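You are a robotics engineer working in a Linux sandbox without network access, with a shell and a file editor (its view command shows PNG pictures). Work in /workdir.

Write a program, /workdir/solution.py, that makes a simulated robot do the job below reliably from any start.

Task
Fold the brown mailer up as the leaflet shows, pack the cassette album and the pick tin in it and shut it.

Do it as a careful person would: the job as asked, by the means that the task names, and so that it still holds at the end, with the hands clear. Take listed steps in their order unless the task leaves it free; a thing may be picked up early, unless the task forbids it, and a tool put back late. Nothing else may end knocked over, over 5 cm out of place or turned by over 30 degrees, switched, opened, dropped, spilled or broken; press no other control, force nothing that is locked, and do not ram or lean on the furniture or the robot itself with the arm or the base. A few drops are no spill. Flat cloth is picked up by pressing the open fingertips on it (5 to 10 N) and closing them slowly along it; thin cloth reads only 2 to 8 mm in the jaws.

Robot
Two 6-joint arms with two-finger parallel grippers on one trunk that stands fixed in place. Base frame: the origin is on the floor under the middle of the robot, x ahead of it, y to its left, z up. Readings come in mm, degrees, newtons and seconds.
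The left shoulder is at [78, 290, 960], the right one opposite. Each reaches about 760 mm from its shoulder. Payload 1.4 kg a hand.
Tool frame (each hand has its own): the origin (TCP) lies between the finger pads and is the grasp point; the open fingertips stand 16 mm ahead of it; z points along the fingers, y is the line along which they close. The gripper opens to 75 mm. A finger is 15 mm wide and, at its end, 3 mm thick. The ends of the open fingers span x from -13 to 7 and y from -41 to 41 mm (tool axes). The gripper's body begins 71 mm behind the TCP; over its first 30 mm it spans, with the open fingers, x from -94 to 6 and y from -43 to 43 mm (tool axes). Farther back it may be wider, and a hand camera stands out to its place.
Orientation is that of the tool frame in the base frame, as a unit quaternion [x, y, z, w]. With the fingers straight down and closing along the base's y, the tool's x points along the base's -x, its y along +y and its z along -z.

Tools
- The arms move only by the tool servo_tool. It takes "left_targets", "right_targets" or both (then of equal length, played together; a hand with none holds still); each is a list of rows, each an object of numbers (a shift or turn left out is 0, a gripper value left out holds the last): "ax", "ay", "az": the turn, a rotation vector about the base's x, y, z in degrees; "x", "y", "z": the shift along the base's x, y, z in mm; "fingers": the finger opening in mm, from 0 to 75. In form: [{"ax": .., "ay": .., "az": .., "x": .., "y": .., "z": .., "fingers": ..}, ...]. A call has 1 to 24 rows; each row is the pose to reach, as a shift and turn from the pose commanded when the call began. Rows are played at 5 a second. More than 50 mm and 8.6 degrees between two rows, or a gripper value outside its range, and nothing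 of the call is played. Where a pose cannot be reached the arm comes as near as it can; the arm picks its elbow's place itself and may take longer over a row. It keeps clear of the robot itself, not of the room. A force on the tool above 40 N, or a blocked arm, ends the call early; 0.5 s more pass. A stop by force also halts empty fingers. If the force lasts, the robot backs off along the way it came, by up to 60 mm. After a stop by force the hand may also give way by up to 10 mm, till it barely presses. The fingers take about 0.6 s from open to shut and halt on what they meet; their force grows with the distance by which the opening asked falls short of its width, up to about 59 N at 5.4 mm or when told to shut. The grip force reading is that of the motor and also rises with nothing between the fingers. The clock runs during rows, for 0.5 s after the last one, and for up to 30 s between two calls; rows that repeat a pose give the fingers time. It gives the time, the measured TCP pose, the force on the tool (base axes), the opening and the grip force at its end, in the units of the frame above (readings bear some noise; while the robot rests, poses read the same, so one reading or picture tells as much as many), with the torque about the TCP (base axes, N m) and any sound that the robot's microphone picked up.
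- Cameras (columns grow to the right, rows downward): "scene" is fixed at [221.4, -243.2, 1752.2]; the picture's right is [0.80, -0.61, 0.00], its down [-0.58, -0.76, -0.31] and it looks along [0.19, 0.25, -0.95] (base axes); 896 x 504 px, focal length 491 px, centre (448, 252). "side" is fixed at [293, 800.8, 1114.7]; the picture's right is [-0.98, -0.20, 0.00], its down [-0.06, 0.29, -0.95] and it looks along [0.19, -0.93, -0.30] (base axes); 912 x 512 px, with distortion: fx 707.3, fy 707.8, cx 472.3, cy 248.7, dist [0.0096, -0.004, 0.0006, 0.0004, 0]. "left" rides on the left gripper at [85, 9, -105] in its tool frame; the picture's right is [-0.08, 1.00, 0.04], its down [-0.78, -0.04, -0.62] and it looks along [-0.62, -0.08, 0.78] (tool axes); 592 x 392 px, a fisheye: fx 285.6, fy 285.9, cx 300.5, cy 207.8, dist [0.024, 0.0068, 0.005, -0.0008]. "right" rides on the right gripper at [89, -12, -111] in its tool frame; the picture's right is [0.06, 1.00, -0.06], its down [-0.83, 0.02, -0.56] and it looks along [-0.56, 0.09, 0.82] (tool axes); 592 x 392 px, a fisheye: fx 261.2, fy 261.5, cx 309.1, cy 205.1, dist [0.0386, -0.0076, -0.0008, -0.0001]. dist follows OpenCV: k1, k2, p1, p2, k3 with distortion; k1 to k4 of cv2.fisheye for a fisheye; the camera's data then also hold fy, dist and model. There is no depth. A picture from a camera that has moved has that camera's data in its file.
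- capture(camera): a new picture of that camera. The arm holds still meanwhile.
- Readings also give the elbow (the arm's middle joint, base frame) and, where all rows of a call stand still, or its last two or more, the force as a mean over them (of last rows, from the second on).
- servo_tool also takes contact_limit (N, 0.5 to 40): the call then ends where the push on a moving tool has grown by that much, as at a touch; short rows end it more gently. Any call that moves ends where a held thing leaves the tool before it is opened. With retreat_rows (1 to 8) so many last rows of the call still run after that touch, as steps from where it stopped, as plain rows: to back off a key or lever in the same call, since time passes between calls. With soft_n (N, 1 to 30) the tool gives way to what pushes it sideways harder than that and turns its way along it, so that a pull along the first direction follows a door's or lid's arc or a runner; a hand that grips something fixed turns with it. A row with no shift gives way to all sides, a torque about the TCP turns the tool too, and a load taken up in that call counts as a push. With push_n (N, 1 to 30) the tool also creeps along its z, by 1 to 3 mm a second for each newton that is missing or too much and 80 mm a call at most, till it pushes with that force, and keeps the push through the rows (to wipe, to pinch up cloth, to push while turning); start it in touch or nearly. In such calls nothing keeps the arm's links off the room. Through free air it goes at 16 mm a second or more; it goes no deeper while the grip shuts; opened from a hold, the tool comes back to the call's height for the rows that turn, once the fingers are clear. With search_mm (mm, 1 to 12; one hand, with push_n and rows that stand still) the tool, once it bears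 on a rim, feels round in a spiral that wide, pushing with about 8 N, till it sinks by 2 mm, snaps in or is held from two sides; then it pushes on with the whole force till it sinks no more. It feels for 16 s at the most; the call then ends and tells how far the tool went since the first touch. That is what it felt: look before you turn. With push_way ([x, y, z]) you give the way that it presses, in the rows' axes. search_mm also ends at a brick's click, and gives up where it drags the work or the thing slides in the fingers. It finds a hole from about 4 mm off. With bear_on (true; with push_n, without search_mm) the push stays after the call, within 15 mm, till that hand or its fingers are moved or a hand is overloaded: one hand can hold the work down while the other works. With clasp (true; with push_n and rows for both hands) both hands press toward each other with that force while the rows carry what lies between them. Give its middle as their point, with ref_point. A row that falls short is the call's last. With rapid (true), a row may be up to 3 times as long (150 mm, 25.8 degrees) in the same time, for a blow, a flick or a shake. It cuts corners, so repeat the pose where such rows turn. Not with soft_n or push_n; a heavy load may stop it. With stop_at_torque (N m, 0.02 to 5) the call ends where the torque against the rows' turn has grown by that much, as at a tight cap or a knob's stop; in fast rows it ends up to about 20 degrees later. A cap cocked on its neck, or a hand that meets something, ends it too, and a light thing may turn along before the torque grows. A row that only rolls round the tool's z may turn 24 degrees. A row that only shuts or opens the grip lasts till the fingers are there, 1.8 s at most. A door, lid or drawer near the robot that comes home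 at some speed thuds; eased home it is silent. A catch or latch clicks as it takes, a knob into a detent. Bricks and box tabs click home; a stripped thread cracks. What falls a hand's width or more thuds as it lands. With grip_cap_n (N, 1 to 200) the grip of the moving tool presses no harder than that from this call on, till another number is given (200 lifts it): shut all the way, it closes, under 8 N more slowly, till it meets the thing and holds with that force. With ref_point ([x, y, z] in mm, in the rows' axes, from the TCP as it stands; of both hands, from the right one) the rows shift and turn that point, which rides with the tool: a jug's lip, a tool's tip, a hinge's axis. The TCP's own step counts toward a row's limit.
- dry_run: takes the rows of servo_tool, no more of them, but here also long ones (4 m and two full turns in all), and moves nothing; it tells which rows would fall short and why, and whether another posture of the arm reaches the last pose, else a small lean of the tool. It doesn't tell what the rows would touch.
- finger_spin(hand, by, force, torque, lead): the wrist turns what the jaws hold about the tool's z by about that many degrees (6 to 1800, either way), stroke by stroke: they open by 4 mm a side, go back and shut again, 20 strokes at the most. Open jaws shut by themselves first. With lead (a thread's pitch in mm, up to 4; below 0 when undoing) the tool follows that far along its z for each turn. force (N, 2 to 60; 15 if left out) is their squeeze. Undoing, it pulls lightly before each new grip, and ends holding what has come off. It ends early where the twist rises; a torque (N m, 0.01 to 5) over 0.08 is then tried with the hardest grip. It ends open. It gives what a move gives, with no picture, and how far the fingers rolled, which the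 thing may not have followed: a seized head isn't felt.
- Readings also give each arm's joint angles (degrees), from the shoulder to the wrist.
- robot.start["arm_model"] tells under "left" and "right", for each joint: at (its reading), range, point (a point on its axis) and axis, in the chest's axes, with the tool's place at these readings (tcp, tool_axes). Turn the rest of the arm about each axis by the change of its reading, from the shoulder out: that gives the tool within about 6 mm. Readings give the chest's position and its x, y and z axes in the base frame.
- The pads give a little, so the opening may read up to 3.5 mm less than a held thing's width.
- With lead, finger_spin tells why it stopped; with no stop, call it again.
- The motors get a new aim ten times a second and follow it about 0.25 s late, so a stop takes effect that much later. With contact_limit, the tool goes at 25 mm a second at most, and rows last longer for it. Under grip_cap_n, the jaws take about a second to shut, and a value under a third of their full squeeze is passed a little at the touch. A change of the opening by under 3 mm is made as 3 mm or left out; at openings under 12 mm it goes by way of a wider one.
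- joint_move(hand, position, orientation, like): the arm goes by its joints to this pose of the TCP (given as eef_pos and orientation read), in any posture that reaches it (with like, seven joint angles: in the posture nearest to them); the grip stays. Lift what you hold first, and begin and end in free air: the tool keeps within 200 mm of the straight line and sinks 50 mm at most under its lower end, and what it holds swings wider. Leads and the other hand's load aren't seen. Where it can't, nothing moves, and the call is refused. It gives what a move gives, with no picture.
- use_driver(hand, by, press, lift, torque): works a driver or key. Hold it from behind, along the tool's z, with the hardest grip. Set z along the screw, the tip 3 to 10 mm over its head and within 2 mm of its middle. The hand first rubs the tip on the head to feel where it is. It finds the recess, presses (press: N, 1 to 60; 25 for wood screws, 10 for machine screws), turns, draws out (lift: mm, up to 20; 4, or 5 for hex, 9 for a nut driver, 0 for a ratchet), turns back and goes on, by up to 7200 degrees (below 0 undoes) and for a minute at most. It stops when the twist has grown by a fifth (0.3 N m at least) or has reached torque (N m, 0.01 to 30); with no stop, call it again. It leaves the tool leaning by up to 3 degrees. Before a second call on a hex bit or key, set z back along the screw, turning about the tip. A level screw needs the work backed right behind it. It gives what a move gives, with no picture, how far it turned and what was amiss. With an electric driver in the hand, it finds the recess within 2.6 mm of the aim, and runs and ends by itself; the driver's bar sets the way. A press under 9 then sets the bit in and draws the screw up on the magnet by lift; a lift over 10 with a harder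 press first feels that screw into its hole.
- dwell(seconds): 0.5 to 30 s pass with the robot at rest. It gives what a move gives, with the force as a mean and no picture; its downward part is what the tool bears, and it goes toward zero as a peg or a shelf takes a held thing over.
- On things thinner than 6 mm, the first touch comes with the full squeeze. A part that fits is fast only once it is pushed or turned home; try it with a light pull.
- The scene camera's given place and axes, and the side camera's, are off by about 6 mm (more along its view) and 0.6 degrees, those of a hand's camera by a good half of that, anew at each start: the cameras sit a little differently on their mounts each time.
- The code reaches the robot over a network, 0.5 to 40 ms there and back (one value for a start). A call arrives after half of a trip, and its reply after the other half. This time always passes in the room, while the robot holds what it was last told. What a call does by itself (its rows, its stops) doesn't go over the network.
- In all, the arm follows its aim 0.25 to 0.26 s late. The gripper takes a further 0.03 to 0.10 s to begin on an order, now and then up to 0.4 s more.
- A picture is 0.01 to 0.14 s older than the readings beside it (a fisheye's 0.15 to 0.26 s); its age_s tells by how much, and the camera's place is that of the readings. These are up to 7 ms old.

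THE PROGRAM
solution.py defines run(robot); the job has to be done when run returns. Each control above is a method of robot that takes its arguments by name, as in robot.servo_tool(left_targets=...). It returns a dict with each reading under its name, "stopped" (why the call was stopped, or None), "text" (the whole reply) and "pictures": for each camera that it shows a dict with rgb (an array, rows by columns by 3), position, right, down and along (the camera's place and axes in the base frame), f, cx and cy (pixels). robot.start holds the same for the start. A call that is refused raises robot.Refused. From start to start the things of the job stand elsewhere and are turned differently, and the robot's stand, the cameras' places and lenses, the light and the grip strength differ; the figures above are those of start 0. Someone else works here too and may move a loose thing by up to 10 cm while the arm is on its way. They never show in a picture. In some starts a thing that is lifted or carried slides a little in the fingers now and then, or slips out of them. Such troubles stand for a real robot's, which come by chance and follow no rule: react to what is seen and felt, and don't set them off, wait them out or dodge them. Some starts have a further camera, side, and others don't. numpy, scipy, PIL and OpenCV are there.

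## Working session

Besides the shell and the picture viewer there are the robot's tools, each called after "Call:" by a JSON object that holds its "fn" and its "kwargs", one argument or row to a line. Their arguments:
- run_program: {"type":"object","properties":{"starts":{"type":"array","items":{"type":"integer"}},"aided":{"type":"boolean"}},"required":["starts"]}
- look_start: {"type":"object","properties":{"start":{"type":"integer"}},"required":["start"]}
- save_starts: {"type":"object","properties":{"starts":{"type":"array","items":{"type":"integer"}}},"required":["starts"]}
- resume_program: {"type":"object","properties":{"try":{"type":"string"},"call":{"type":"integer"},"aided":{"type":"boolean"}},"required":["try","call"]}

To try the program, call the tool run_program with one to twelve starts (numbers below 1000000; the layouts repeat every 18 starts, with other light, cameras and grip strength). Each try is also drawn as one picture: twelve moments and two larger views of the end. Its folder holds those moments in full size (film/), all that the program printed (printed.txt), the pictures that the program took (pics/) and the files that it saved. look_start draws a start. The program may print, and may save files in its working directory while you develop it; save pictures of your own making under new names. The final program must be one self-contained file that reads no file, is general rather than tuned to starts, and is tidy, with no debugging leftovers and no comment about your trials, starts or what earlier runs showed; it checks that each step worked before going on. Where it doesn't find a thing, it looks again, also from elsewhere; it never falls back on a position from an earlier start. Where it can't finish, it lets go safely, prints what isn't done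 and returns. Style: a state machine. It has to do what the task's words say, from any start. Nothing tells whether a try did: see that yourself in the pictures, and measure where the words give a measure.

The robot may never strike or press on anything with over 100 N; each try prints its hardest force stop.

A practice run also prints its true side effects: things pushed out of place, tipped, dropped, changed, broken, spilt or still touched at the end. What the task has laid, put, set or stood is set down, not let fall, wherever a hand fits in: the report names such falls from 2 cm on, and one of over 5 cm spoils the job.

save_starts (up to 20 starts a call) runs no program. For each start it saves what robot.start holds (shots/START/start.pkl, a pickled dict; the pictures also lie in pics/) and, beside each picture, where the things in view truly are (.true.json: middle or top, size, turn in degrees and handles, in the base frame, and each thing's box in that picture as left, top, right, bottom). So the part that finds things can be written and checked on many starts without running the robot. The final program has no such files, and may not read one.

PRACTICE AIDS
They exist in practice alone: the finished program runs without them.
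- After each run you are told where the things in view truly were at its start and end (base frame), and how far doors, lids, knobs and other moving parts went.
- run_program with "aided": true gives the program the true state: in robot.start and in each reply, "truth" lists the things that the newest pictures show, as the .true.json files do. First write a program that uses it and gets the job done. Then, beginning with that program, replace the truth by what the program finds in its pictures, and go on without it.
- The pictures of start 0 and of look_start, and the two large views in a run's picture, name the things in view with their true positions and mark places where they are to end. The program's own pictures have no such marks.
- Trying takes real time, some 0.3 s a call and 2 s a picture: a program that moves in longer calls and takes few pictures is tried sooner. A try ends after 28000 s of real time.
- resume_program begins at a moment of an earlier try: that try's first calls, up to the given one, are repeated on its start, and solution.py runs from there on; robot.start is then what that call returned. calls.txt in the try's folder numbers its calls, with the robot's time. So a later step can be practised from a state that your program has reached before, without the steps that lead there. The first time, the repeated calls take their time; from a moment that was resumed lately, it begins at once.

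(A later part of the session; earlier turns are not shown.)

```bash
cd /workdir && cat src/e_job.py
```

```text
# ---------------------------------------------------------------- the job

OTHER = {"left": "right", "right": "left"}
PIN_FORCE = 16


class Job:
    def __init__(self, robot):
        self.robot, self.belief = robot, Belief()
        self.arms = Arms(robot, self.belief)

    # ------------------------------------------------------------ looking

    def take(self, camera):
        picture = self.robot.capture(camera=camera)["pictures"][camera]
        return View(camera, picture, self.arms.joints(camera) if camera in HANDS else None)

    def look(self, *cameras, fingertips=False):
        """Brings the belief up to date from these cameras. Gives how many points of the mailer agree."""
        count = 0
        for camera in cameras:
            view = self.take(camera)
            if fingertips:
                self.belief.learn_fingertips(view, self.arms.readings[camera + "_finger_gap"])
            if camera in HANDS:
                self.belief.set(view.name, np.zeros(6), PLAY)
            count += len(self.belief.refine([view], (6, 3, 2), self.belief.search(view, (8, 4, 2)))[0])
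            self.belief.drop(view.name)
        return count

    def check(self, cameras, folds):
        """Looks at the mailer after a step that should have left these folds at these angles, give or take."""
        self.belief.doubt("place", [3, 3, 1.5])
        for name, (angle, spread) in folds.items():
            self.belief.set(name, angle, spread)
        self.look(*cameras)

    # ------------------------------------------------------------ small moves

    def here(self, hand):
        return Way(*self.arms.tip(hand), self.arms.opening[hand])

    def on(self, name, point, angles, axes=np.eye(3)):
        """A point of the flat blank and axes that ride on its panel, with the creases folded by these angles."""
        panels, point = cut_blank(self.belief["size"]), np.array(point, float)
        for angle in angles[::-1]:
            panel = panels[name]
            fold = turn(panel.axis * angle)
            point, axes, name = panel.pivot + fold @ (point - panel.pivot), fold @ axes, panel.parent
        return point, axes

    def against(self, name, edge, angles, axes, opening, depth=15, force=0):
        """One finger's inner face against a panel's outer side, reaching `depth` past this point of its edge."""
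        point, panel_axes = self.on(name, (*edge, 0), angles)
        normal, inward = -panel_axes[:, 2], -panel_axes @ USUAL_BLANK[name].out
        finger = np.sign(axes[:, 1] @ (normal - UP))
        if axes[:, 2] @ normal > 0:
            along = np.cross(normal, inward)
            inward = unit(axes[:, 2] - along * (axes[:, 2] @ along))
        point = point + depth * inward + 1.5 * normal
        return Way([*point[:2], max(point[2], 6)], axes, opening, finger, -force * normal)

    def leaning(self, hand, path, least=0):
        """The path, as a function of the tool's lean ahead, at the least lean that keeps it within reach."""
        leans = np.arange(least, least + 41, 4)
        margins = [min(self.arms.margin(hand, path(lean)), 5) for lean in leans]
        return path(leans[np.argmax(margins)])

    def travel(self, hand, way, height):
        """Up, across at this height at least, and down to the waypoint."""
        start = self.here(hand)
        self.arms.move({hand: [start.shifted(z=max(height - start.tip[2], 0)),
                               way.shifted(z=max(height - way.tip[2], 0)), way]}, hold=3)
        self.arms.settle(hand)

    def parked(self, hand):
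        point = np.array([280, SIDE[hand] * 420, 930])
        return Way(*self.arms.from_room(hand, point, pointing()), WIDE)

    def pin(self, hand, way, height=40):
        """Presses the card onto the table with both fingertips."""
        self.travel(hand, way.shifted(z=12), height)
        self.arms.move({hand: [way, way.pressing(z=-PIN_FORCE)]}, 6, hold=3)

    def unpin(self, hand, height=30):
        way = self.here(hand)
        self.arms.move({hand: [way, way.shifted(z=6), way.shifted(z=height)]}, 20)

    def hook(self, hand, hinge, out, length, axes, push=7, opening=30, top=60):
        """Sets a fingertip on the table by a flat panel's edge, presses on the edge and eases it up
        so far that it stays clear of the table."""
        hinge, out = np.array([*hinge, 0.0]), np.array([*out, 0.0])
        finger, axes = np.sign(axes[:, 1] @ out), turn(7 * np.cross(UP, out)) @ axes

        def at(radius, rise, push=0, down=0):
            return Way(hinge + radius * (out * cos(rise) + UP * sin(rise)), axes, opening, finger, -push * out - down * UP)

        self.travel(hand, at(length + 4, 0).shifted(z=12), 60)
        self.arms.move({hand: [at(length + 4, 0, 0, 4)]}, 5, hold=2)
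        hinge[2] = np.clip(self.arms.tip(hand)[0][2] - at(length, 0).tip[2], -3, 2)
        self.arms.move({hand: [at(length + 4, 0, 0, 1), at(length, 0, 4, 1)]}, 4, hold=2)
        hinge += out * np.clip((self.arms.tip(hand)[0] - at(length, 0).tip) @ out, -6, 0)
        self.arms.move({hand: [at(length, 0, 4, 8), at(length, 0, push, 8), at(length, 0, push, 4), at(length, 0, push)]}, 3, hold=2)
        self.arms.move({hand: [at(length, rise, push * (1 - rise / 180)) for rise in np.linspace(10, top, 6)]}, 3, hold=5)
        self.arms.move({hand: [at(length, top).shifted(*(6 * out))]}, 6, hold=2)

    # ------------------------------------------------------------ states

    def survey(self):
        self.arms.move({hand: [self.parked(hand)] for hand in HANDS}, hold=2)
        view = self.take("scene")
        self.belief.refine([view], (5, 3, 2, 2), self.belief.search(view, (5, 3, 2), 8000))

    def calibrate(self):
        stations = (((-20, 100, 160), 5, 10, 30), ((10, 90, 90), 0, 30, 90), ((140, 75, 70), 30, 0, 0),
                    ((110, 110, 125), 10, 45, 20), ((20, 140, 110), 5, -10, 70))
        for number, (point, ahead, inward, roll) in enumerate(stations):
            paths = {hand: self.leaning(hand, lambda lean: [Way(point, pointing(lean, inward, roll), WIDE)], ahead)
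                     for hand in HANDS}
            self.arms.move(paths, hold=5)
            self.look(*HANDS, fingertips=number in (0, 2))

    def hook_wing(self):
        a, b, h = self.belief["size"]
        u = b + 1.83 * h + 9
        self.pin("left", self.leaning("left", lambda lean: [Way((u - 15, 40, CARD), pointing(lean), WIDE)], 5)[0])
        axes = self.leaning("right", lambda lean: [Way((u, a - 30, 50), pointing(lean))], 5)[0].axes
        self.hook("right", (u, a - 11), (0, 1), 0.83 * h, axes)
        self.unpin("left")
        self.check(["right"], {"right wing": (20, 15)})

    def lift_lid(self):
        a, b, h = self.belief["size"]

        def grip(wall, lean, depth=22, opening=0):
            point = (b + 1.83 * h + 5, a - 11 + 0.83 * h - depth, CARD / 2)
            return Way(*self.on("left wing", point, (wall, 0, 40), rot("x", -90) @ pointing(lean)), opening)

        self.pin("left", Way((-12, 55, CARD), pointing(0, 20, 90), 65))
        ways = self.leaning("right", lambda lean: [grip(0, lean, 22, 36).shifted(v=28), grip(0, lean, 22, 36)]
                            + [grip(wall, lean) for wall in (10, 20, 30)], -8)
        lean = atan(ways[0].axes[0, 2], -ways[0].axes[0, 0])
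        self.travel("right", ways[0], 50)
        self.arms.move({"right": ways[1:2]}, 10, hold=2)
        self.arms.grip("right", 0)
        rise = [grip(wall, lean) for wall in range(35, 86, 5)]
        rise = [way for k, way in enumerate(rise) if self.arms.margin("right", rise[:k + 1]) > 2]
        self.arms.move({"right": ways[2:] + rise}, 15, hold=12)
        self.arms.move({"right": rise[::-1] + ways[-1:]}, 15)
        self.unpin("left", 60)
        self.drag("right", ways[-1], [385, -35, 5])
        self.arms.grip("right", 30)
        self.arms.move({"right": [grip(30, lean, -20, 30)]}, 15, hold=5)
        self.check(HANDS, {"right wing": (30, 8), "back": (25, 10), "lid": (0, 3)})

    def drag(self, hand, way, place):
        self.belief.set("place", place, [6, 4, 2])
        self.arms.move({hand: [way]}, 8, hold=2)

    def behind(self, wall, clear=5):
        """A fingertip behind the back wall's top corner, when the wall stands at this angle."""
        a, b, h = self.belief["size"]
        axes = rot("z", np.interp(wall, (30, 90, 120), (10, -6, 0))) @ pointing(0, np.interp(wall, (90, 150), (60, 40)))
        if wall >= 90:
            return Way(self.on("back", (b + h + 4, a - 29, -clear), [wall])[0], axes)
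        return Way(self.on("back", (b + h + 14, a - 11, -clear), [wall])[0] + 21 * axes[:, 2], axes)

    def fold_back(self):
        b, behind = self.belief["size"][1], self.behind
        self.pin("left", Way((12 - b, -15, CARD), pointing(50, 0, 90)))
        under = behind(self.belief["back"] - 6)
        under.tip[2] = max(under.tip[2], 8)
        self.travel("right", under.shifted(v=70), 30)
        self.arms.move({"right": [under]}, 12)
        self.arms.move({"right": [behind(wall) for wall in range(40, 141, 10)] + [behind(150).pressing(-2, 0, -5)]}, 15, hold=20)
        self.arms.move({"right": [behind(wall) for wall in range(140, 79, -10)] + [behind(78).shifted(v=80, z=40)]}, 15)
        self.unpin("left")
        self.check(["right", "scene"], {"back": (82, 10), "lid": (0, 6), "right wing": (30, 8), "right back ear": (0, 5)})

    def hold_base(self, hand, u=5, v=44):
        self.pin(hand, Way((u, v, CARD), pointing(4, 30, 90), 16), 85)

    def front_grip(self, wall, v, inward, tilt=0, lean=None, depth=24, opening=0):
        """The left fingers about the front wall, which stands at this angle to the table."""
        a, b, h = self.belief["size"]
        reach = h - 1 - depth
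        point = (b - 2 * b * cos(tilt) - reach * cos(wall), v, CARD / 2 + 2 * b * sin(tilt) + reach * sin(wall))
        return Way(point, pointing(lean or 90 - wall, inward, 90), opening)

    def raise_front(self):
        """The right hand tips the mailer back by its lid; the left takes the front wall and bends it against the table."""
        a, b, h = self.belief["size"]
        back, lid = self.belief["back"], self.belief["lid"]

        def on_lid(tilt):
            return Way(self.on("lid", (3 * b + h - 18, 40, CARD + 4), (back - tilt, lid))[0], pointing(25, 20, 90))

        def grip(wall, *rest):
            return self.front_grip(wall, 30, 15, *rest)

        self.travel("left", grip(20, 20, 30, -12, 60), 60)
        self.travel("right", on_lid(-12).shifted(v=a + 30), 150)
        self.arms.move({"right": [on_lid(-12), on_lid(-4)]})
        self.arms.move({"right": [on_lid(tilt) for tilt in (0, 10, 20, 33)]}, 8)
        self.arms.move({"left": [grip(20, 20, 45, 24, 60)]}, 12, hold=2)
        self.arms.move({"left": [grip(20, 20, 50, 24, 20)]}, 5, hold=2)
        self.arms.move({"right": [on_lid(15), on_lid(0), on_lid(-12), on_lid(-12).shifted(v=a + 30)],
                        "left": [grip(32, 17, 50)]}, 10)
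        self.arms.move({"left": [grip(50, 10), grip(60), grip(80), grip(110)]}, 12, hold=10)
        self.arms.move({"left": [grip(80), grip(62)]}, 12, hold=2)
        self.arms.move({"left": [grip(62, 0, None, 24, 34), grip(62, 0, None, -15, 34)]}, 15, hold=5)
        self.check(["left"], {"front": (56, 10), "back": (back - 15, 8)})

    def fold_front(self):
        a, b, h = self.belief["size"]
        hold = Way((b - 22, 25, CARD), pointing(9, 36, 90))

        def before(wall, force=0):
            axes = pointing(*(np.interp(wall, (50, 110), keys) for keys in ((36, 48), (22, 36))), 90)
            return self.against("front", (1 - b - h, 37), [wall], axes, np.interp(wall, (110, 145), (34, 20)), 12, force)

        def sweep(walls, forces, hold_rows=0):
            ways = [before(wall, force) for wall, force in zip(walls, forces)]
            self.arms.move({"left": ways, "right": [hold.pressing(-0.8 * way.force[0], 0, -PIN_FORCE) for way in ways]}, 8, hold_rows)

        self.pin("right", hold, 85)
        self.travel("left", before(self.belief["front"] - 12), 60)
        sweep((60, 75, 90), (1, 2, 3), 2)
        sweep((100, 115, 130), (4, 5, 5), 2)
        sweep((145, 155), (5, 5), 20)
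        sweep((145, 130, 115, 100, 85), (3, 2, 1, 0, 0))
        self.arms.move({"left": [before(75).shifted(-25, 0, 50)]}, 15, hold=5)
        self.unpin("right", 80)
        self.check(["left"], {"front": (90, 10)})

    def fold_front_ear(self, hand):
        a, b, h = self.belief["size"]
        wall = self.belief["front"]

        def at(ear):
            axes = rot("z", np.interp(ear, (20, 90), (60, 15))) @ pointing(0, np.interp(ear, (20, 90), (30, 38)))
            return Way(self.on("left front ear", (-b - 27, a + 0.92 * b - 17, -3), (wall, ear))[0], axes, 60, 1)

        self.travel(hand, at(self.belief[hand + " front ear"] - 15), 85)
        self.arms.move({hand: [at(ear) for ear in range(0, 91, 15)]}, 15, hold=2)
        self.arms.move({hand: [at(ear) for ear in (105, 120, 135, 145)]}, 15, hold=15)
        self.arms.move({hand: [at(ear) for ear in range(120, 44, -15)] + [at(45).shifted(z=55)]}, 15, hold=6)
        self.check([hand], {hand + " front ear": (80, 15), "front": (wall, 5)})

    def fold_back_ear(self, hand):
        a, b, h = self.belief["size"]
        wall = self.belief["back"]

        def at(ear):
            swing, lean = (np.interp(ear, (10, 50, 90, 130), keys) for keys in ((0, 5, 30, 60), (35, 50, 50, 42)))
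            return Way(self.on("left back ear", (b + 24, a + 0.92 * b - 17, -6), (wall, ear))[0], rot("z", swing) @ pointing(0, lean))

        self.travel(hand, at(-15).shifted(5, 45, 25), 85)
        self.arms.move({hand: [at(-15)]}, 20)
        self.arms.move({hand: [at(ear) for ear in range(0, 91, 15)]}, 15, hold=2)
        self.arms.move({hand: [at(ear) for ear in (105, 120, 135, 145)]}, 15, hold=15)
        self.arms.move({hand: [at(ear) for ear in range(120, 44, -15)] + [at(45).shifted(-30, 50, 55)]}, 15, hold=6)
        self.check([hand], {hand + " back ear": (80, 15), "back": (wall, 5)})

    def stand_front(self, hand):
        """Pushes the front wall upright, where its crease's friction keeps it."""
        a, b, h = self.belief["size"]

        def before(wall):
            return self.against("front", (1 - b - h, a - 25), [wall], pointing(30, 20, 90), 30)

        self.travel(hand, before(self.belief["front"] - 12), 85)
        self.arms.move({hand: [before(99)]}, 8, hold=3)
        self.arms.move({hand: [before(75), before(75).shifted(-10, 0, 45)]}, 8, hold=5)
        self.check([hand], {"front": (86, 5)})

    def hold_ear(self, hand, ear=72):
        """Takes the back ear and pulls the back wall upright by it, till the ear bears on the table."""
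        a, b, h = self.belief["size"]
        back, now = self.belief["back"], self.belief[hand + " back ear"]

        def grip(wall, ear, height=0.4 * h, opening=0):
            axes = rot("y", 90) @ rot("z", -90) @ pointing(42)
            return Way(*self.on("left back ear", (b + height, a + 0.6 * b, CARD / 2), (wall, ear), axes), opening)

        self.travel(hand, grip(back, now, h + 8, 36), 85)
        self.arms.move({hand: [grip(back, now, opening=36)]}, 12, hold=2)
        self.arms.grip(hand, 0)
        self.arms.move({hand: [grip(90, ear), grip(92, ear).pressing(z=-10)]}, 5, hold=2)

    def hook_side(self, hand):
        a, b, h = self.belief["size"]
        self.hook(hand, (0, a + h + 3), (0, 1), h - 0.5, pointing(10))
        self.check([hand], {hand + " outer": (6, 4), hand + " rim": (35, 10), hand + " inner": (12, 8)})

    def roll_side(self, hand):
        a, b, h = self.belief["size"]

        def at(outer, inner, force=1.5, opening=30):
            axes = pointing(np.interp(outer, (50, 90), (20, 32)), np.interp(outer + inner, (90, 130), (2, 12)))
            return self.against("left inner", (-6, a + 2 * h + 2.5), (outer, inner * 0.8, inner * 0.2), axes, opening, 22, force)

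        def grip(outer, inner, opening=0, force=0):
            axes = rot("x", outer + inner - 90) @ pointing(20)
            return Way(self.on("left inner", (-6, a + 2 * h - 20, CARD / 2), (outer, inner * 0.8, inner * 0.2))[0], axes, opening)

        angles = [self.belief[f"{hand} {name}"] for name in ("outer", "rim", "inner")]
        first = self.against("left inner", (-6, a + 2 * h + 2.5), angles, grip(0, 47).axes, 36, 20)
        raised = self.against("left inner", (-6, a + 2 * h + 2.5), (5, 34, 8), first.axes, 30, 22, 1.5)
        self.travel(hand, first.shifted(v=22), 60)
        self.arms.move({hand: [first, raised, grip(5, 42)]}, 5, hold=2)
        self.arms.move({hand: [grip(outer, 42) for outer in (20, 35, 50)]}, 8, hold=5)
        self.arms.move({hand: [at(50, 42, 1, 14), at(60, 50)]}, 6, hold=2)
        self.arms.move({hand: [at(75, 55), at(88, 58)]}, 10, hold=2)
        self.arms.move({hand: [at(88, 75, 2), at(88, 92, 3), at(88, 92, 3, NARROW)]}, 10, hold=2)
        self.tuck_side(hand)

    def tuck_side(self, hand):
        a, b, h = self.belief["size"]

        def astride(inner, opening=None):
            outer = np.interp(inner, (115, 150), (85, 90))
            point = self.on("left inner", (-6, a + 2 * h - 15, -2), (outer, inner / 2, inner / 2))[0]
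            axes = pointing(32, np.interp(inner, (110, 150), (-5, 0)))
            outside = a + np.interp(inner, (120, 150), (22, 4))
            return Way(point, axes, opening or max(outside - point[1], 14), -1)

        self.arms.move({hand: [astride(95, NARROW), astride(95), astride(115)]}, 10, hold=2)
        self.arms.move({hand: [astride(inner) for inner in (125, 140)]}, 6, hold=2)
        self.arms.move({hand: [astride(155)]}, 6, hold=2)
        self.arms.move({hand: [astride(inner) for inner in (168, 180)]}, 6, hold=2)
        self.arms.grip(hand, 5)
        self.arms.move({hand: [self.here(hand)]})
        self.arms.grip(hand, 30)
        self.arms.move({hand: [self.here(hand).shifted(-35, 0, 70)]}, 20, hold=5)
        self.check([hand], {hand + " outer": (88, 4), hand + " rim": (88, 6), hand + " inner": (88, 6)})
```

```bash
cd /workdir && cat src/a_geometry.py src/b_model.py src/d_motion.py
```

```text
import cv2
import numpy as np
from scipy.spatial.transform import Rotation

HANDS = ("left", "right")
SIDE = {"left": 1, "right": -1}
HAND = {1: "left", -1: "right"}
UP = np.array([0.0, 0.0, 1.0])


class Failed(Exception):
    """A step did not have the effect that it should have."""


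# ---------------------------------------------------------------- geometry

def sin(degrees):
    return np.sin(np.radians(degrees))


def cos(degrees):
    return np.cos(np.radians(degrees))


def atan(y, x):
    return np.degrees(np.arctan2(y, x))


def unit(v):
    v = np.asarray(v, float)
    return v / (np.linalg.norm(v, axis=-1, keepdims=True) + 1e-12)


def rot(axis, degrees):
    c, s = cos(degrees), sin(degrees)
    if axis == "x":
        return np.array([[1, 0, 0], [0, c, -s], [0, s, c]])
    if axis == "y":
        return np.array([[c, 0, s], [0, 1, 0], [-s, 0, c]])
    return np.array([[c, -s, 0], [s, c, 0], [0, 0, 1]])


def turn(vector):
    """The matrix of a rotation vector in degrees."""
    return Rotation.from_rotvec(np.radians(vector)).as_matrix()


def turn_vector(matrix):
    return np.degrees(Rotation.from_matrix(matrix).as_rotvec())


def frame(z, x):
    """Axes with the given z, and an x as near as can be to the given one."""
    z = unit(z)
    x = unit(np.asarray(x, float) - z * np.dot(x, z))
    return np.column_stack([x, np.cross(z, x), z])


# ---------------------------------------------------------------- the arms

JOINT_RANGE = np.array([[-148, 173], [-88, 118], [2, 175], [-88, 88], [2, 178], [-118, 118]])
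STIFFNESS = np.array([330, 350, 330, 17, 16, 10.0])             # N m per radian
FRICTION_LAG = np.array([0.15, 0.27, 0.27, 0.42, 0.45, 0.45])   # degrees
WORK_MIDDLE = np.array([380.0, 0, 780])
WRIST_TO_TCP = np.array([44, 0, 166.9])
UPPER_ARM, FOREARM, WRIST_LINK, ELBOW_BEND = 264.0, 252.24, 73.9, 13.76


def forward(side, q):
    """TCP, tool axes, and each joint's point and axis."""
    point, axes = np.array([60.0, side * 300, 960]), np.eye(3)
    chain = (("z", -side, 0, (20, 0, 0)), ("y", 1, 0, (0, 0, UPPER_ARM)), ("y", 1, 0, (-60, 0, 245)),
             ("y", 1, 0, (0, 0, WRIST_LINK)), ("x", -side, 90, (0, 0, 0)), ("z", -side, 0, WRIST_TO_TCP))
    points, spins = [], []
    for angle, (axis, sign, zero, link) in zip(q, chain):
        points.append(point)
        spins.append(sign * axes[:, "xyz".index(axis)])
        axes = axes @ rot(axis, sign * (angle - zero))
        point = point + axes @ link
    return point, axes, np.array(points), np.array(spins)


def inverse(side, tcp, axes):
    """Joint angles for a tool pose, and how far the nearest limit is."""
    wrist = tcp - axes @ WRIST_TO_TCP - [60, side * 300, 960]
    yaw = atan(wrist[1], wrist[0])
    rest = rot("z", -yaw) @ axes
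    pitch = atan(rest[0, 2], rest[2, 2]) % 360
    rest = rot("y", -pitch) @ rest
    swing = atan(-rest[1, 2], rest[2, 2])
    rest = rot("x", -swing) @ rest
    out = np.hypot(wrist[0], wrist[1]) - 20 - WRIST_LINK * sin(pitch)
    up = wrist[2] - WRIST_LINK * cos(pitch)
    span = np.hypot(out, up)
    elbow = np.degrees(np.arccos(np.clip(
        (span ** 2 - UPPER_ARM ** 2 - FOREARM ** 2) / (2 * UPPER_ARM * FOREARM), -1, 1)))
    shoulder = atan(out, up) - atan(FOREARM * sin(elbow), UPPER_ARM + FOREARM * cos(elbow))
    q = np.array([-side * yaw, shoulder, elbow + ELBOW_BEND, pitch - shoulder - elbow - ELBOW_BEND,
                  90 - side * swing, -side * atan(rest[1, 0], rest[0, 0])])
    return q, min(np.min(q - JOINT_RANGE[:, 0]), np.min(JOINT_RANGE[:, 1] - q), UPPER_ARM + FOREARM - span)


def levers(side, q, at):
    """How a point of the tool moves with each joint, in metres per radian."""
    tcp, axes, points, spins = forward(side, q)
    return np.cross(spins, tcp + axes @ at - points) / 1000


def beam_clearance(side, q):
    """How far camera, hand and wrist are from the beam that carries the arms."""
    tcp, axes, points, _ = forward(side, q)
    balls = np.array([tcp + axes @ [95, 0, -123], tcp + axes @ [-64, 0, -39], points[3], points[4]])
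    beyond = np.maximum([balls[:, 0] - 135, np.abs(balls[:, 2] - 823) - 24], 0)
    return np.min(np.hypot(*beyond) - [42, 104, 82, 62])


def joint_error(hand, q, values):
    """By how much the joints differ from their readings: an offset, and sag under the arm's weight."""
    error = values[hand + " joints"]
    return error[:6] - 5 * error[6:12] * levers(SIDE[hand], q, (0, 0, -100))[:, 2]


def true_pose(hand, readings, values):
    """Where the tool truly is at these joint readings."""
    shift, lean = values[hand + " joints"][12:15], turn(values[hand + " joints"][15:])
    tcp, axes = forward(SIDE[hand], readings + joint_error(hand, readings, values))[:2]
    return WORK_MIDDLE + shift + lean @ (tcp - WORK_MIDDLE), lean @ axes


def readings_for(hand, tcp, axes, values):
    """The joint readings at which the tool truly has this pose, and how far the nearest limit is."""
    shift, lean = values[hand + " joints"][12:15], turn(values[hand + " joints"][15:])
    q, margin = inverse(SIDE[hand], WORK_MIDDLE + (tcp - WORK_MIDDLE - shift) @ lean, lean.T @ axes)
    return q - joint_error(hand, q, values), min(margin, beam_clearance(SIDE[hand], q) / 2)


# ---------------------------------------------------------------- the mailer
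# Its own axes: u from the front wall toward the lid, v to the left, z up from the table.

CARD = 3.0
RIM = 6.6
CUT, CREASE, SLOT = range(3)


class Panel:
    """A panel of the flat blank. Its outline begins and ends on its crease."""

    def __init__(self, parent, outline, bare=()):
        self.parent = parent
        self.outline = np.array(outline, float)
        self.bare = bare
        along = unit(self.outline[-1] - self.outline[0])
        away = self.outline.mean(0) - self.outline[0]
        self.out = np.append(unit(away - along * (away @ along)), 0)
        self.axis = np.cross(self.out, UP)
        self.pivot = np.append((self.outline[0] + self.outline[-1]) / 2, CARD / 2)


def cut_blank(size):
    """The panels of a blank with this half length, half width and wall height."""
    a, b, h = size
    ear, top, wing = a - 3.3, b + h - 1, a - 11
    ear_end, lid_end, rim, end = ear + 0.92 * b, top + 2 * b - 5, a + h + RIM, a + 2 * h + 2.5
    flap = 0.83 * h
    tuck = [(lid_end, wing - 2), (lid_end + 0.6 * flap, wing - 2), (lid_end + 0.88 * flap, wing - 7.5),
            (lid_end + flap, wing - 20)]
    panels = {
        "base": Panel(None, [(-b, a), (b, a), (b, -a), (-b, -a)], (0, 1, 2)),
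        "front": Panel("base", [(-b, ear), (-top, ear), (-top, 12), (-top, -12), (-top, -ear), (-b, -ear)], (0, 2, 4)),
        "back": Panel("base", [(b, ear), (top, ear), (top, -ear), (b, -ear)], (0, 1, 2)),
        "lid": Panel("back", [(top, wing), (lid_end, wing), (lid_end, -wing), (top, -wing)], (0, 1, 2)),
        "tuck": Panel("lid", tuck + [(u, -v) for u, v in tuck[::-1]]),
    }
    ear_shape = np.array([(b + 3, ear), (b + 3, ear_end - 4), (b + 7, ear_end), (b + 0.68 * h, ear_end),
                          (top - 3.5, ear + 0.55 * b), (top - 2, ear)])
    wing_shape = np.array([(top + 3, wing), (top + 0.1 * h, wing + 0.26 * flap), (top + 0.25 * h, wing + 0.54 * flap),
                           (top + 0.49 * h, wing + 0.79 * flap), (top + 0.83 * h, wing + flap),
                           (lid_end - 0.45 * h, wing + flap), (lid_end - 0.14 * h, wing)])
    outer_shape = np.array([(-b - 1.5, a), (-b - 1.5, a + h), (b + 1.5, a + h), (b + 1.5, a)])
    rim_shape = np.array([(2.5 - b, a + h), (2.5 - b, rim), (b - 2.5, rim), (b - 2.5, a + h)])
    inner_shape = np.array([(2.5 - b, rim), (5 - b, end), (12 - 0.52 * b, end), (0.52 * b - 12, end),
                            (b - 5, end), (b - 2.5, rim)])
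    for hand, s in SIDE.items():
        panels[hand + " front ear"] = Panel("front", ear_shape * [-1, s])
        panels[hand + " back ear"] = Panel("back", ear_shape * [1, s])
        panels[hand + " wing"] = Panel("lid", wing_shape * [1, s])
        panels[hand + " outer"] = Panel("base", outer_shape * [1, s], (1,))
        panels[hand + " rim"] = Panel(hand + " outer", rim_shape * [1, s], (0, 1, 2))
        panels[hand + " inner"] = Panel(hand + " rim", inner_shape * [1, s], (1, 3))
    return panels


USUAL_SIZE = np.array([96.0, 59.0, 57.5])
USUAL_BLANK = cut_blank(USUAL_SIZE)
FOLDS = list(USUAL_BLANK)[1:]


def place_panels(values):
    """The panels, and for each the turn and shift that take it from the flat blank into the room."""
    panels = cut_blank(values["size"])
    places = {"base": (rot("z", values["place"][2]), np.append(values["place"][:2], values["table"]))}
    for name in FOLDS:
        panel = panels[name]
        axes, origin = places[panel.parent]
        folded = axes @ turn(panel.axis * values[name])
        places[name] = (folded, origin + (axes - folded) @ panel.pivot)
    return panels, places


def mailer_lines(values):
    """Points along cuts, creases and slots: place, outward way, face normal, kind and panel."""
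    panels, places = place_panels(values)
    a, b, _ = values["size"]
    points, outward, normals, kinds, owners = [], [], [], [], []
    for number, (name, panel) in enumerate(panels.items()):
        corners, usual = panel.outline, USUAL_BLANK[name].outline
        lines = [(corners[i], corners[i + 1], CUT, np.hypot(*(usual[i] - usual[i + 1])) // 7)
                 for i in range(len(corners) - 1) if i not in panel.bare]
        if panel.parent:
            lines.append((corners[-1], corners[0], CREASE, np.hypot(*(usual[0] - usual[-1])) // 10))
        else:
            lines += [(np.array([u - 9, v]), np.array([u + 9, v]), SLOT, 4)
                      for u in (-0.52 * b, 0.52 * b) for v in (RIM - a, a - RIM)]
        axes, origin = places[name]
        for start, end, kind, count in lines:
            count = int(count)
            way = end - start
            out = np.array([way[1], -way[0]]) / np.hypot(*way)
            out *= np.sign(out @ (start - corners.mean(0)))
            flat = start + np.outer((np.arange(count) + 0.5) / max(count, 1), way)
            points.append(origin + flat @ axes[:, :2].T + axes[:, 2] * CARD / 2)
            outward += [axes[:, :2] @ out] * count
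            normals += [axes[:, 2]] * count
            kinds += [kind] * count
            owners += [number] * count
    return np.vstack(points), np.array(outward), np.array(normals), np.array(kinds), np.array(owners)


def hidden_by_mailer(values, eye, points):
    """Which points have a panel between them and the eye."""
    panels, places = place_panels(values)
    hidden = np.zeros(len(points), bool)
    for name, panel in panels.items():
        axes, origin = places[name]
        start, way = (points - origin) @ axes, unit(eye - points) @ axes
        depth = CARD / 2 - start[:, 2]
        distance = depth / (way[:, 2] + 1e-9)
        hit = (start + way * distance[:, None])[:, None, :2] - panel.outline
        sides = unit(np.roll(panel.outline, -1, 0) - panel.outline)
        inside = hit[..., 0] * sides[:, 1] - hit[..., 1] * sides[:, 0]
        hidden |= (distance > 0) & (np.abs(depth) > 1) & ((inside.min(1) > -1) | (inside.max(1) < 1))
    return hidden


# ---------------------------------------------------------------- moving

TIP = np.array([2.0, 0, 15.5])      # between the fingertips, in the tool's axes
NARROW, WIDE = 3, 75                # finger openings


def pointing(ahead=0, inward=0, roll=0):
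    """Axes of the left tool. It points down, leaning ahead (u) and inward (-v) by these angles. At roll 0 the
    fingers close along v with the camera in front; at roll 90 they close along u with the camera outside."""
    return rot("y", -ahead) @ rot("x", -inward) @ rot("z", -roll) @ np.diag([-1.0, 1, -1])


class Way:
    """A waypoint in the mailer's axes, written for the left hand; the right hand takes its mirror image.
    `finger` (-1, 1) puts that fingertip, not the middle, at the point; `force` is what the hand presses with."""

    def __init__(self, point, axes, opening=NARROW, finger=0, force=(0, 0, 0)):
        self.axes, self.opening, self.force = axes, opening, np.array(force, float)
        self.contact = TIP + [0, finger * opening / 2, 0]
        self.tip = np.array(point, float) + axes @ (TIP - self.contact)

    def shifted(self, u=0, v=0, z=0):
        return Way(self.tip + [u, v, z], self.axes, self.opening)

    def pressing(self, u=0, v=0, z=0):
        return Way(self.tip, self.axes, self.opening, force=(u, v, z))


def mirror(hand):
    return np.diag([1.0, SIDE[hand], 1])


class Arms:
    """Plays waypoints on the arms, making up for their errors, their softness and their friction."""

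    def __init__(self, robot, belief):
        self.robot, self.belief, self.readings = robot, belief, robot.start
        self.sent, self.aim, self.bend, self.lead, self.opening = {}, {}, {}, {}, {}
        for hand in HANDS:
            self.start_afresh(hand)

    def start_afresh(self, hand):
        self.sent[hand] = self.aim[hand] = self.joints(hand)
        self.bend[hand] = self.lead[hand] = np.zeros(6)
        self.opening[hand] = float(np.clip(self.readings[hand + "_finger_gap"], 0, WIDE))

    def joints(self, hand):
        axes = Rotation.from_quat(self.readings[hand + "_orientation"]).as_matrix()
        return inverse(SIDE[hand], np.array(self.readings[hand + "_eef_pos"]), axes)[0]

    def mailer_axes(self, hand):
        x, y, yaw = self.belief["place"]
        return np.array([x, y, self.belief["table"]]), rot("z", yaw) @ mirror(hand)

    def from_room(self, hand, point, axes):
        origin, mailer = self.mailer_axes(hand)
        return (point - origin) @ mailer, mailer.T @ axes @ mirror(hand)

    def tip(self, hand):
        """Where the fingertips and the tool's axes are, in the mailer's axes."""
        tcp, axes = true_pose(hand, self.joints(hand), self.belief.values)
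        return self.from_room(hand, tcp + axes @ TIP, axes)

    def force(self, hand):
        force = self.readings.get(hand + "_mean force", self.readings[hand + "_wrist_force"])
        return np.array(force) @ self.mailer_axes(hand)[1]

    def solve(self, hand, way):
        origin, mailer = self.mailer_axes(hand)
        tcp = origin + mailer @ (way.tip - way.axes @ TIP)
        return readings_for(hand, tcp, mailer @ way.axes @ mirror(hand), self.belief.values)

    def margin(self, hand, ways):
        return min(self.solve(hand, way)[1] for way in ways)

    def stretch(self, hand, way):
        """The straight stretch from the present aim to a waypoint: its length, its turn, and a function along it."""
        side, first, last = SIDE[hand], self.aim[hand], self.solve(hand, way)[0]
        torques = levers(side, last, mirror(hand) @ way.contact) @ self.mailer_axes(hand)[1] @ way.force
        bends = self.bend[hand], np.degrees(torques / STIFFNESS)
        openings = self.opening[hand], way.opening
        poses = [forward(side, first + share * (last - first))[:2] for share in np.linspace(0, 1, 5)]
        swing = 4 * max(np.linalg.norm(turn_vector(a[1].T @ b[1])) for a, b in zip(poses, poses[1:]))

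        def advance(share):
            axes = forward(side, first + share * (last - first))[1]
            q = inverse(side, poses[0][0] + share * (poses[-1][0] - poses[0][0]), axes)[0]
            self.lead[hand] = np.clip(self.lead[hand] + 2 * (q - self.aim[hand]), -FRICTION_LAG, FRICTION_LAG)
            self.aim[hand], self.bend[hand] = q, bends[0] + share * (bends[1] - bends[0])
            self.opening[hand] = openings[0] + share * (openings[1] - openings[0])
            return q + self.lead[hand] + self.bend[hand], self.opening[hand]

        length = max(np.linalg.norm(poses[-1][0] - poses[0][0]), 3 * np.abs(bends[1] - bends[0]).max(),
                     abs(openings[1] - openings[0]) / 2)
        return length, swing + np.linalg.norm(bends[1] - bends[0]), advance

    def move(self, paths, step=35, hold=0):
        """Goes through each hand's waypoints, by `step` mm a row at most, then stands for `hold` rows."""
        rows = {hand: [] for hand in paths}
        for i in range(max(map(len, paths.values()))):
            stretches = {hand: self.stretch(hand, path[min(i, len(path) - 1)]) for hand, path in paths.items()}
            count = int(max(max(length / step, swing / 6.5) for length, swing, _ in stretches.values())) + 1
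            for hand, (_, _, advance) in stretches.items():
                rows[hand] += [advance((k + 1) / count) for k in range(count)]
        rows = {hand: row + row[-1:] * hold for hand, row in rows.items()}
        for first in range(0, len(next(iter(rows.values()))), 24):
            self.play({hand: row[first:first + 24] for hand, row in rows.items()})

    def settle(self, hand):
        """Takes the pose of the free, resting arm for the one that it was sent to, so that the next move makes up the rest."""
        self.aim[hand] = self.joints(hand)
        self.sent[hand] = self.aim[hand] + self.lead[hand]

    def grip(self, hand, opening):
        self.opening[hand] = opening
        self.play({hand: [(self.sent[hand], opening)] * 3})
        return self.readings[hand + "_finger_gap"]

    def play(self, rows):
        targets = {}
        for hand in rows:
            start, start_axes = forward(SIDE[hand], self.sent[hand])[:2]
            targets[hand + "_targets"] = []
            for q, opening in rows[hand]:
                tcp, axes = forward(SIDE[hand], q)[:2]
                numbers = [*(tcp - start), *turn_vector(axes @ start_axes.T), np.clip(opening, 0, WIDE)]
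                targets[hand + "_targets"].append(dict(zip(("x", "y", "z", "ax", "ay", "az", "fingers"), map(float, numbers))))
        try:
            self.readings = self.robot.servo_tool(**targets)
            trouble = self.readings["stopped"]
        except self.robot.Refused as refusal:
            trouble = str(refusal)
        for hand in rows:
            self.sent[hand] = rows[hand][-1][0]
            if trouble:
                self.start_afresh(hand)
        if trouble:
            raise Failed(f"a move was stopped: {trouble}")
```

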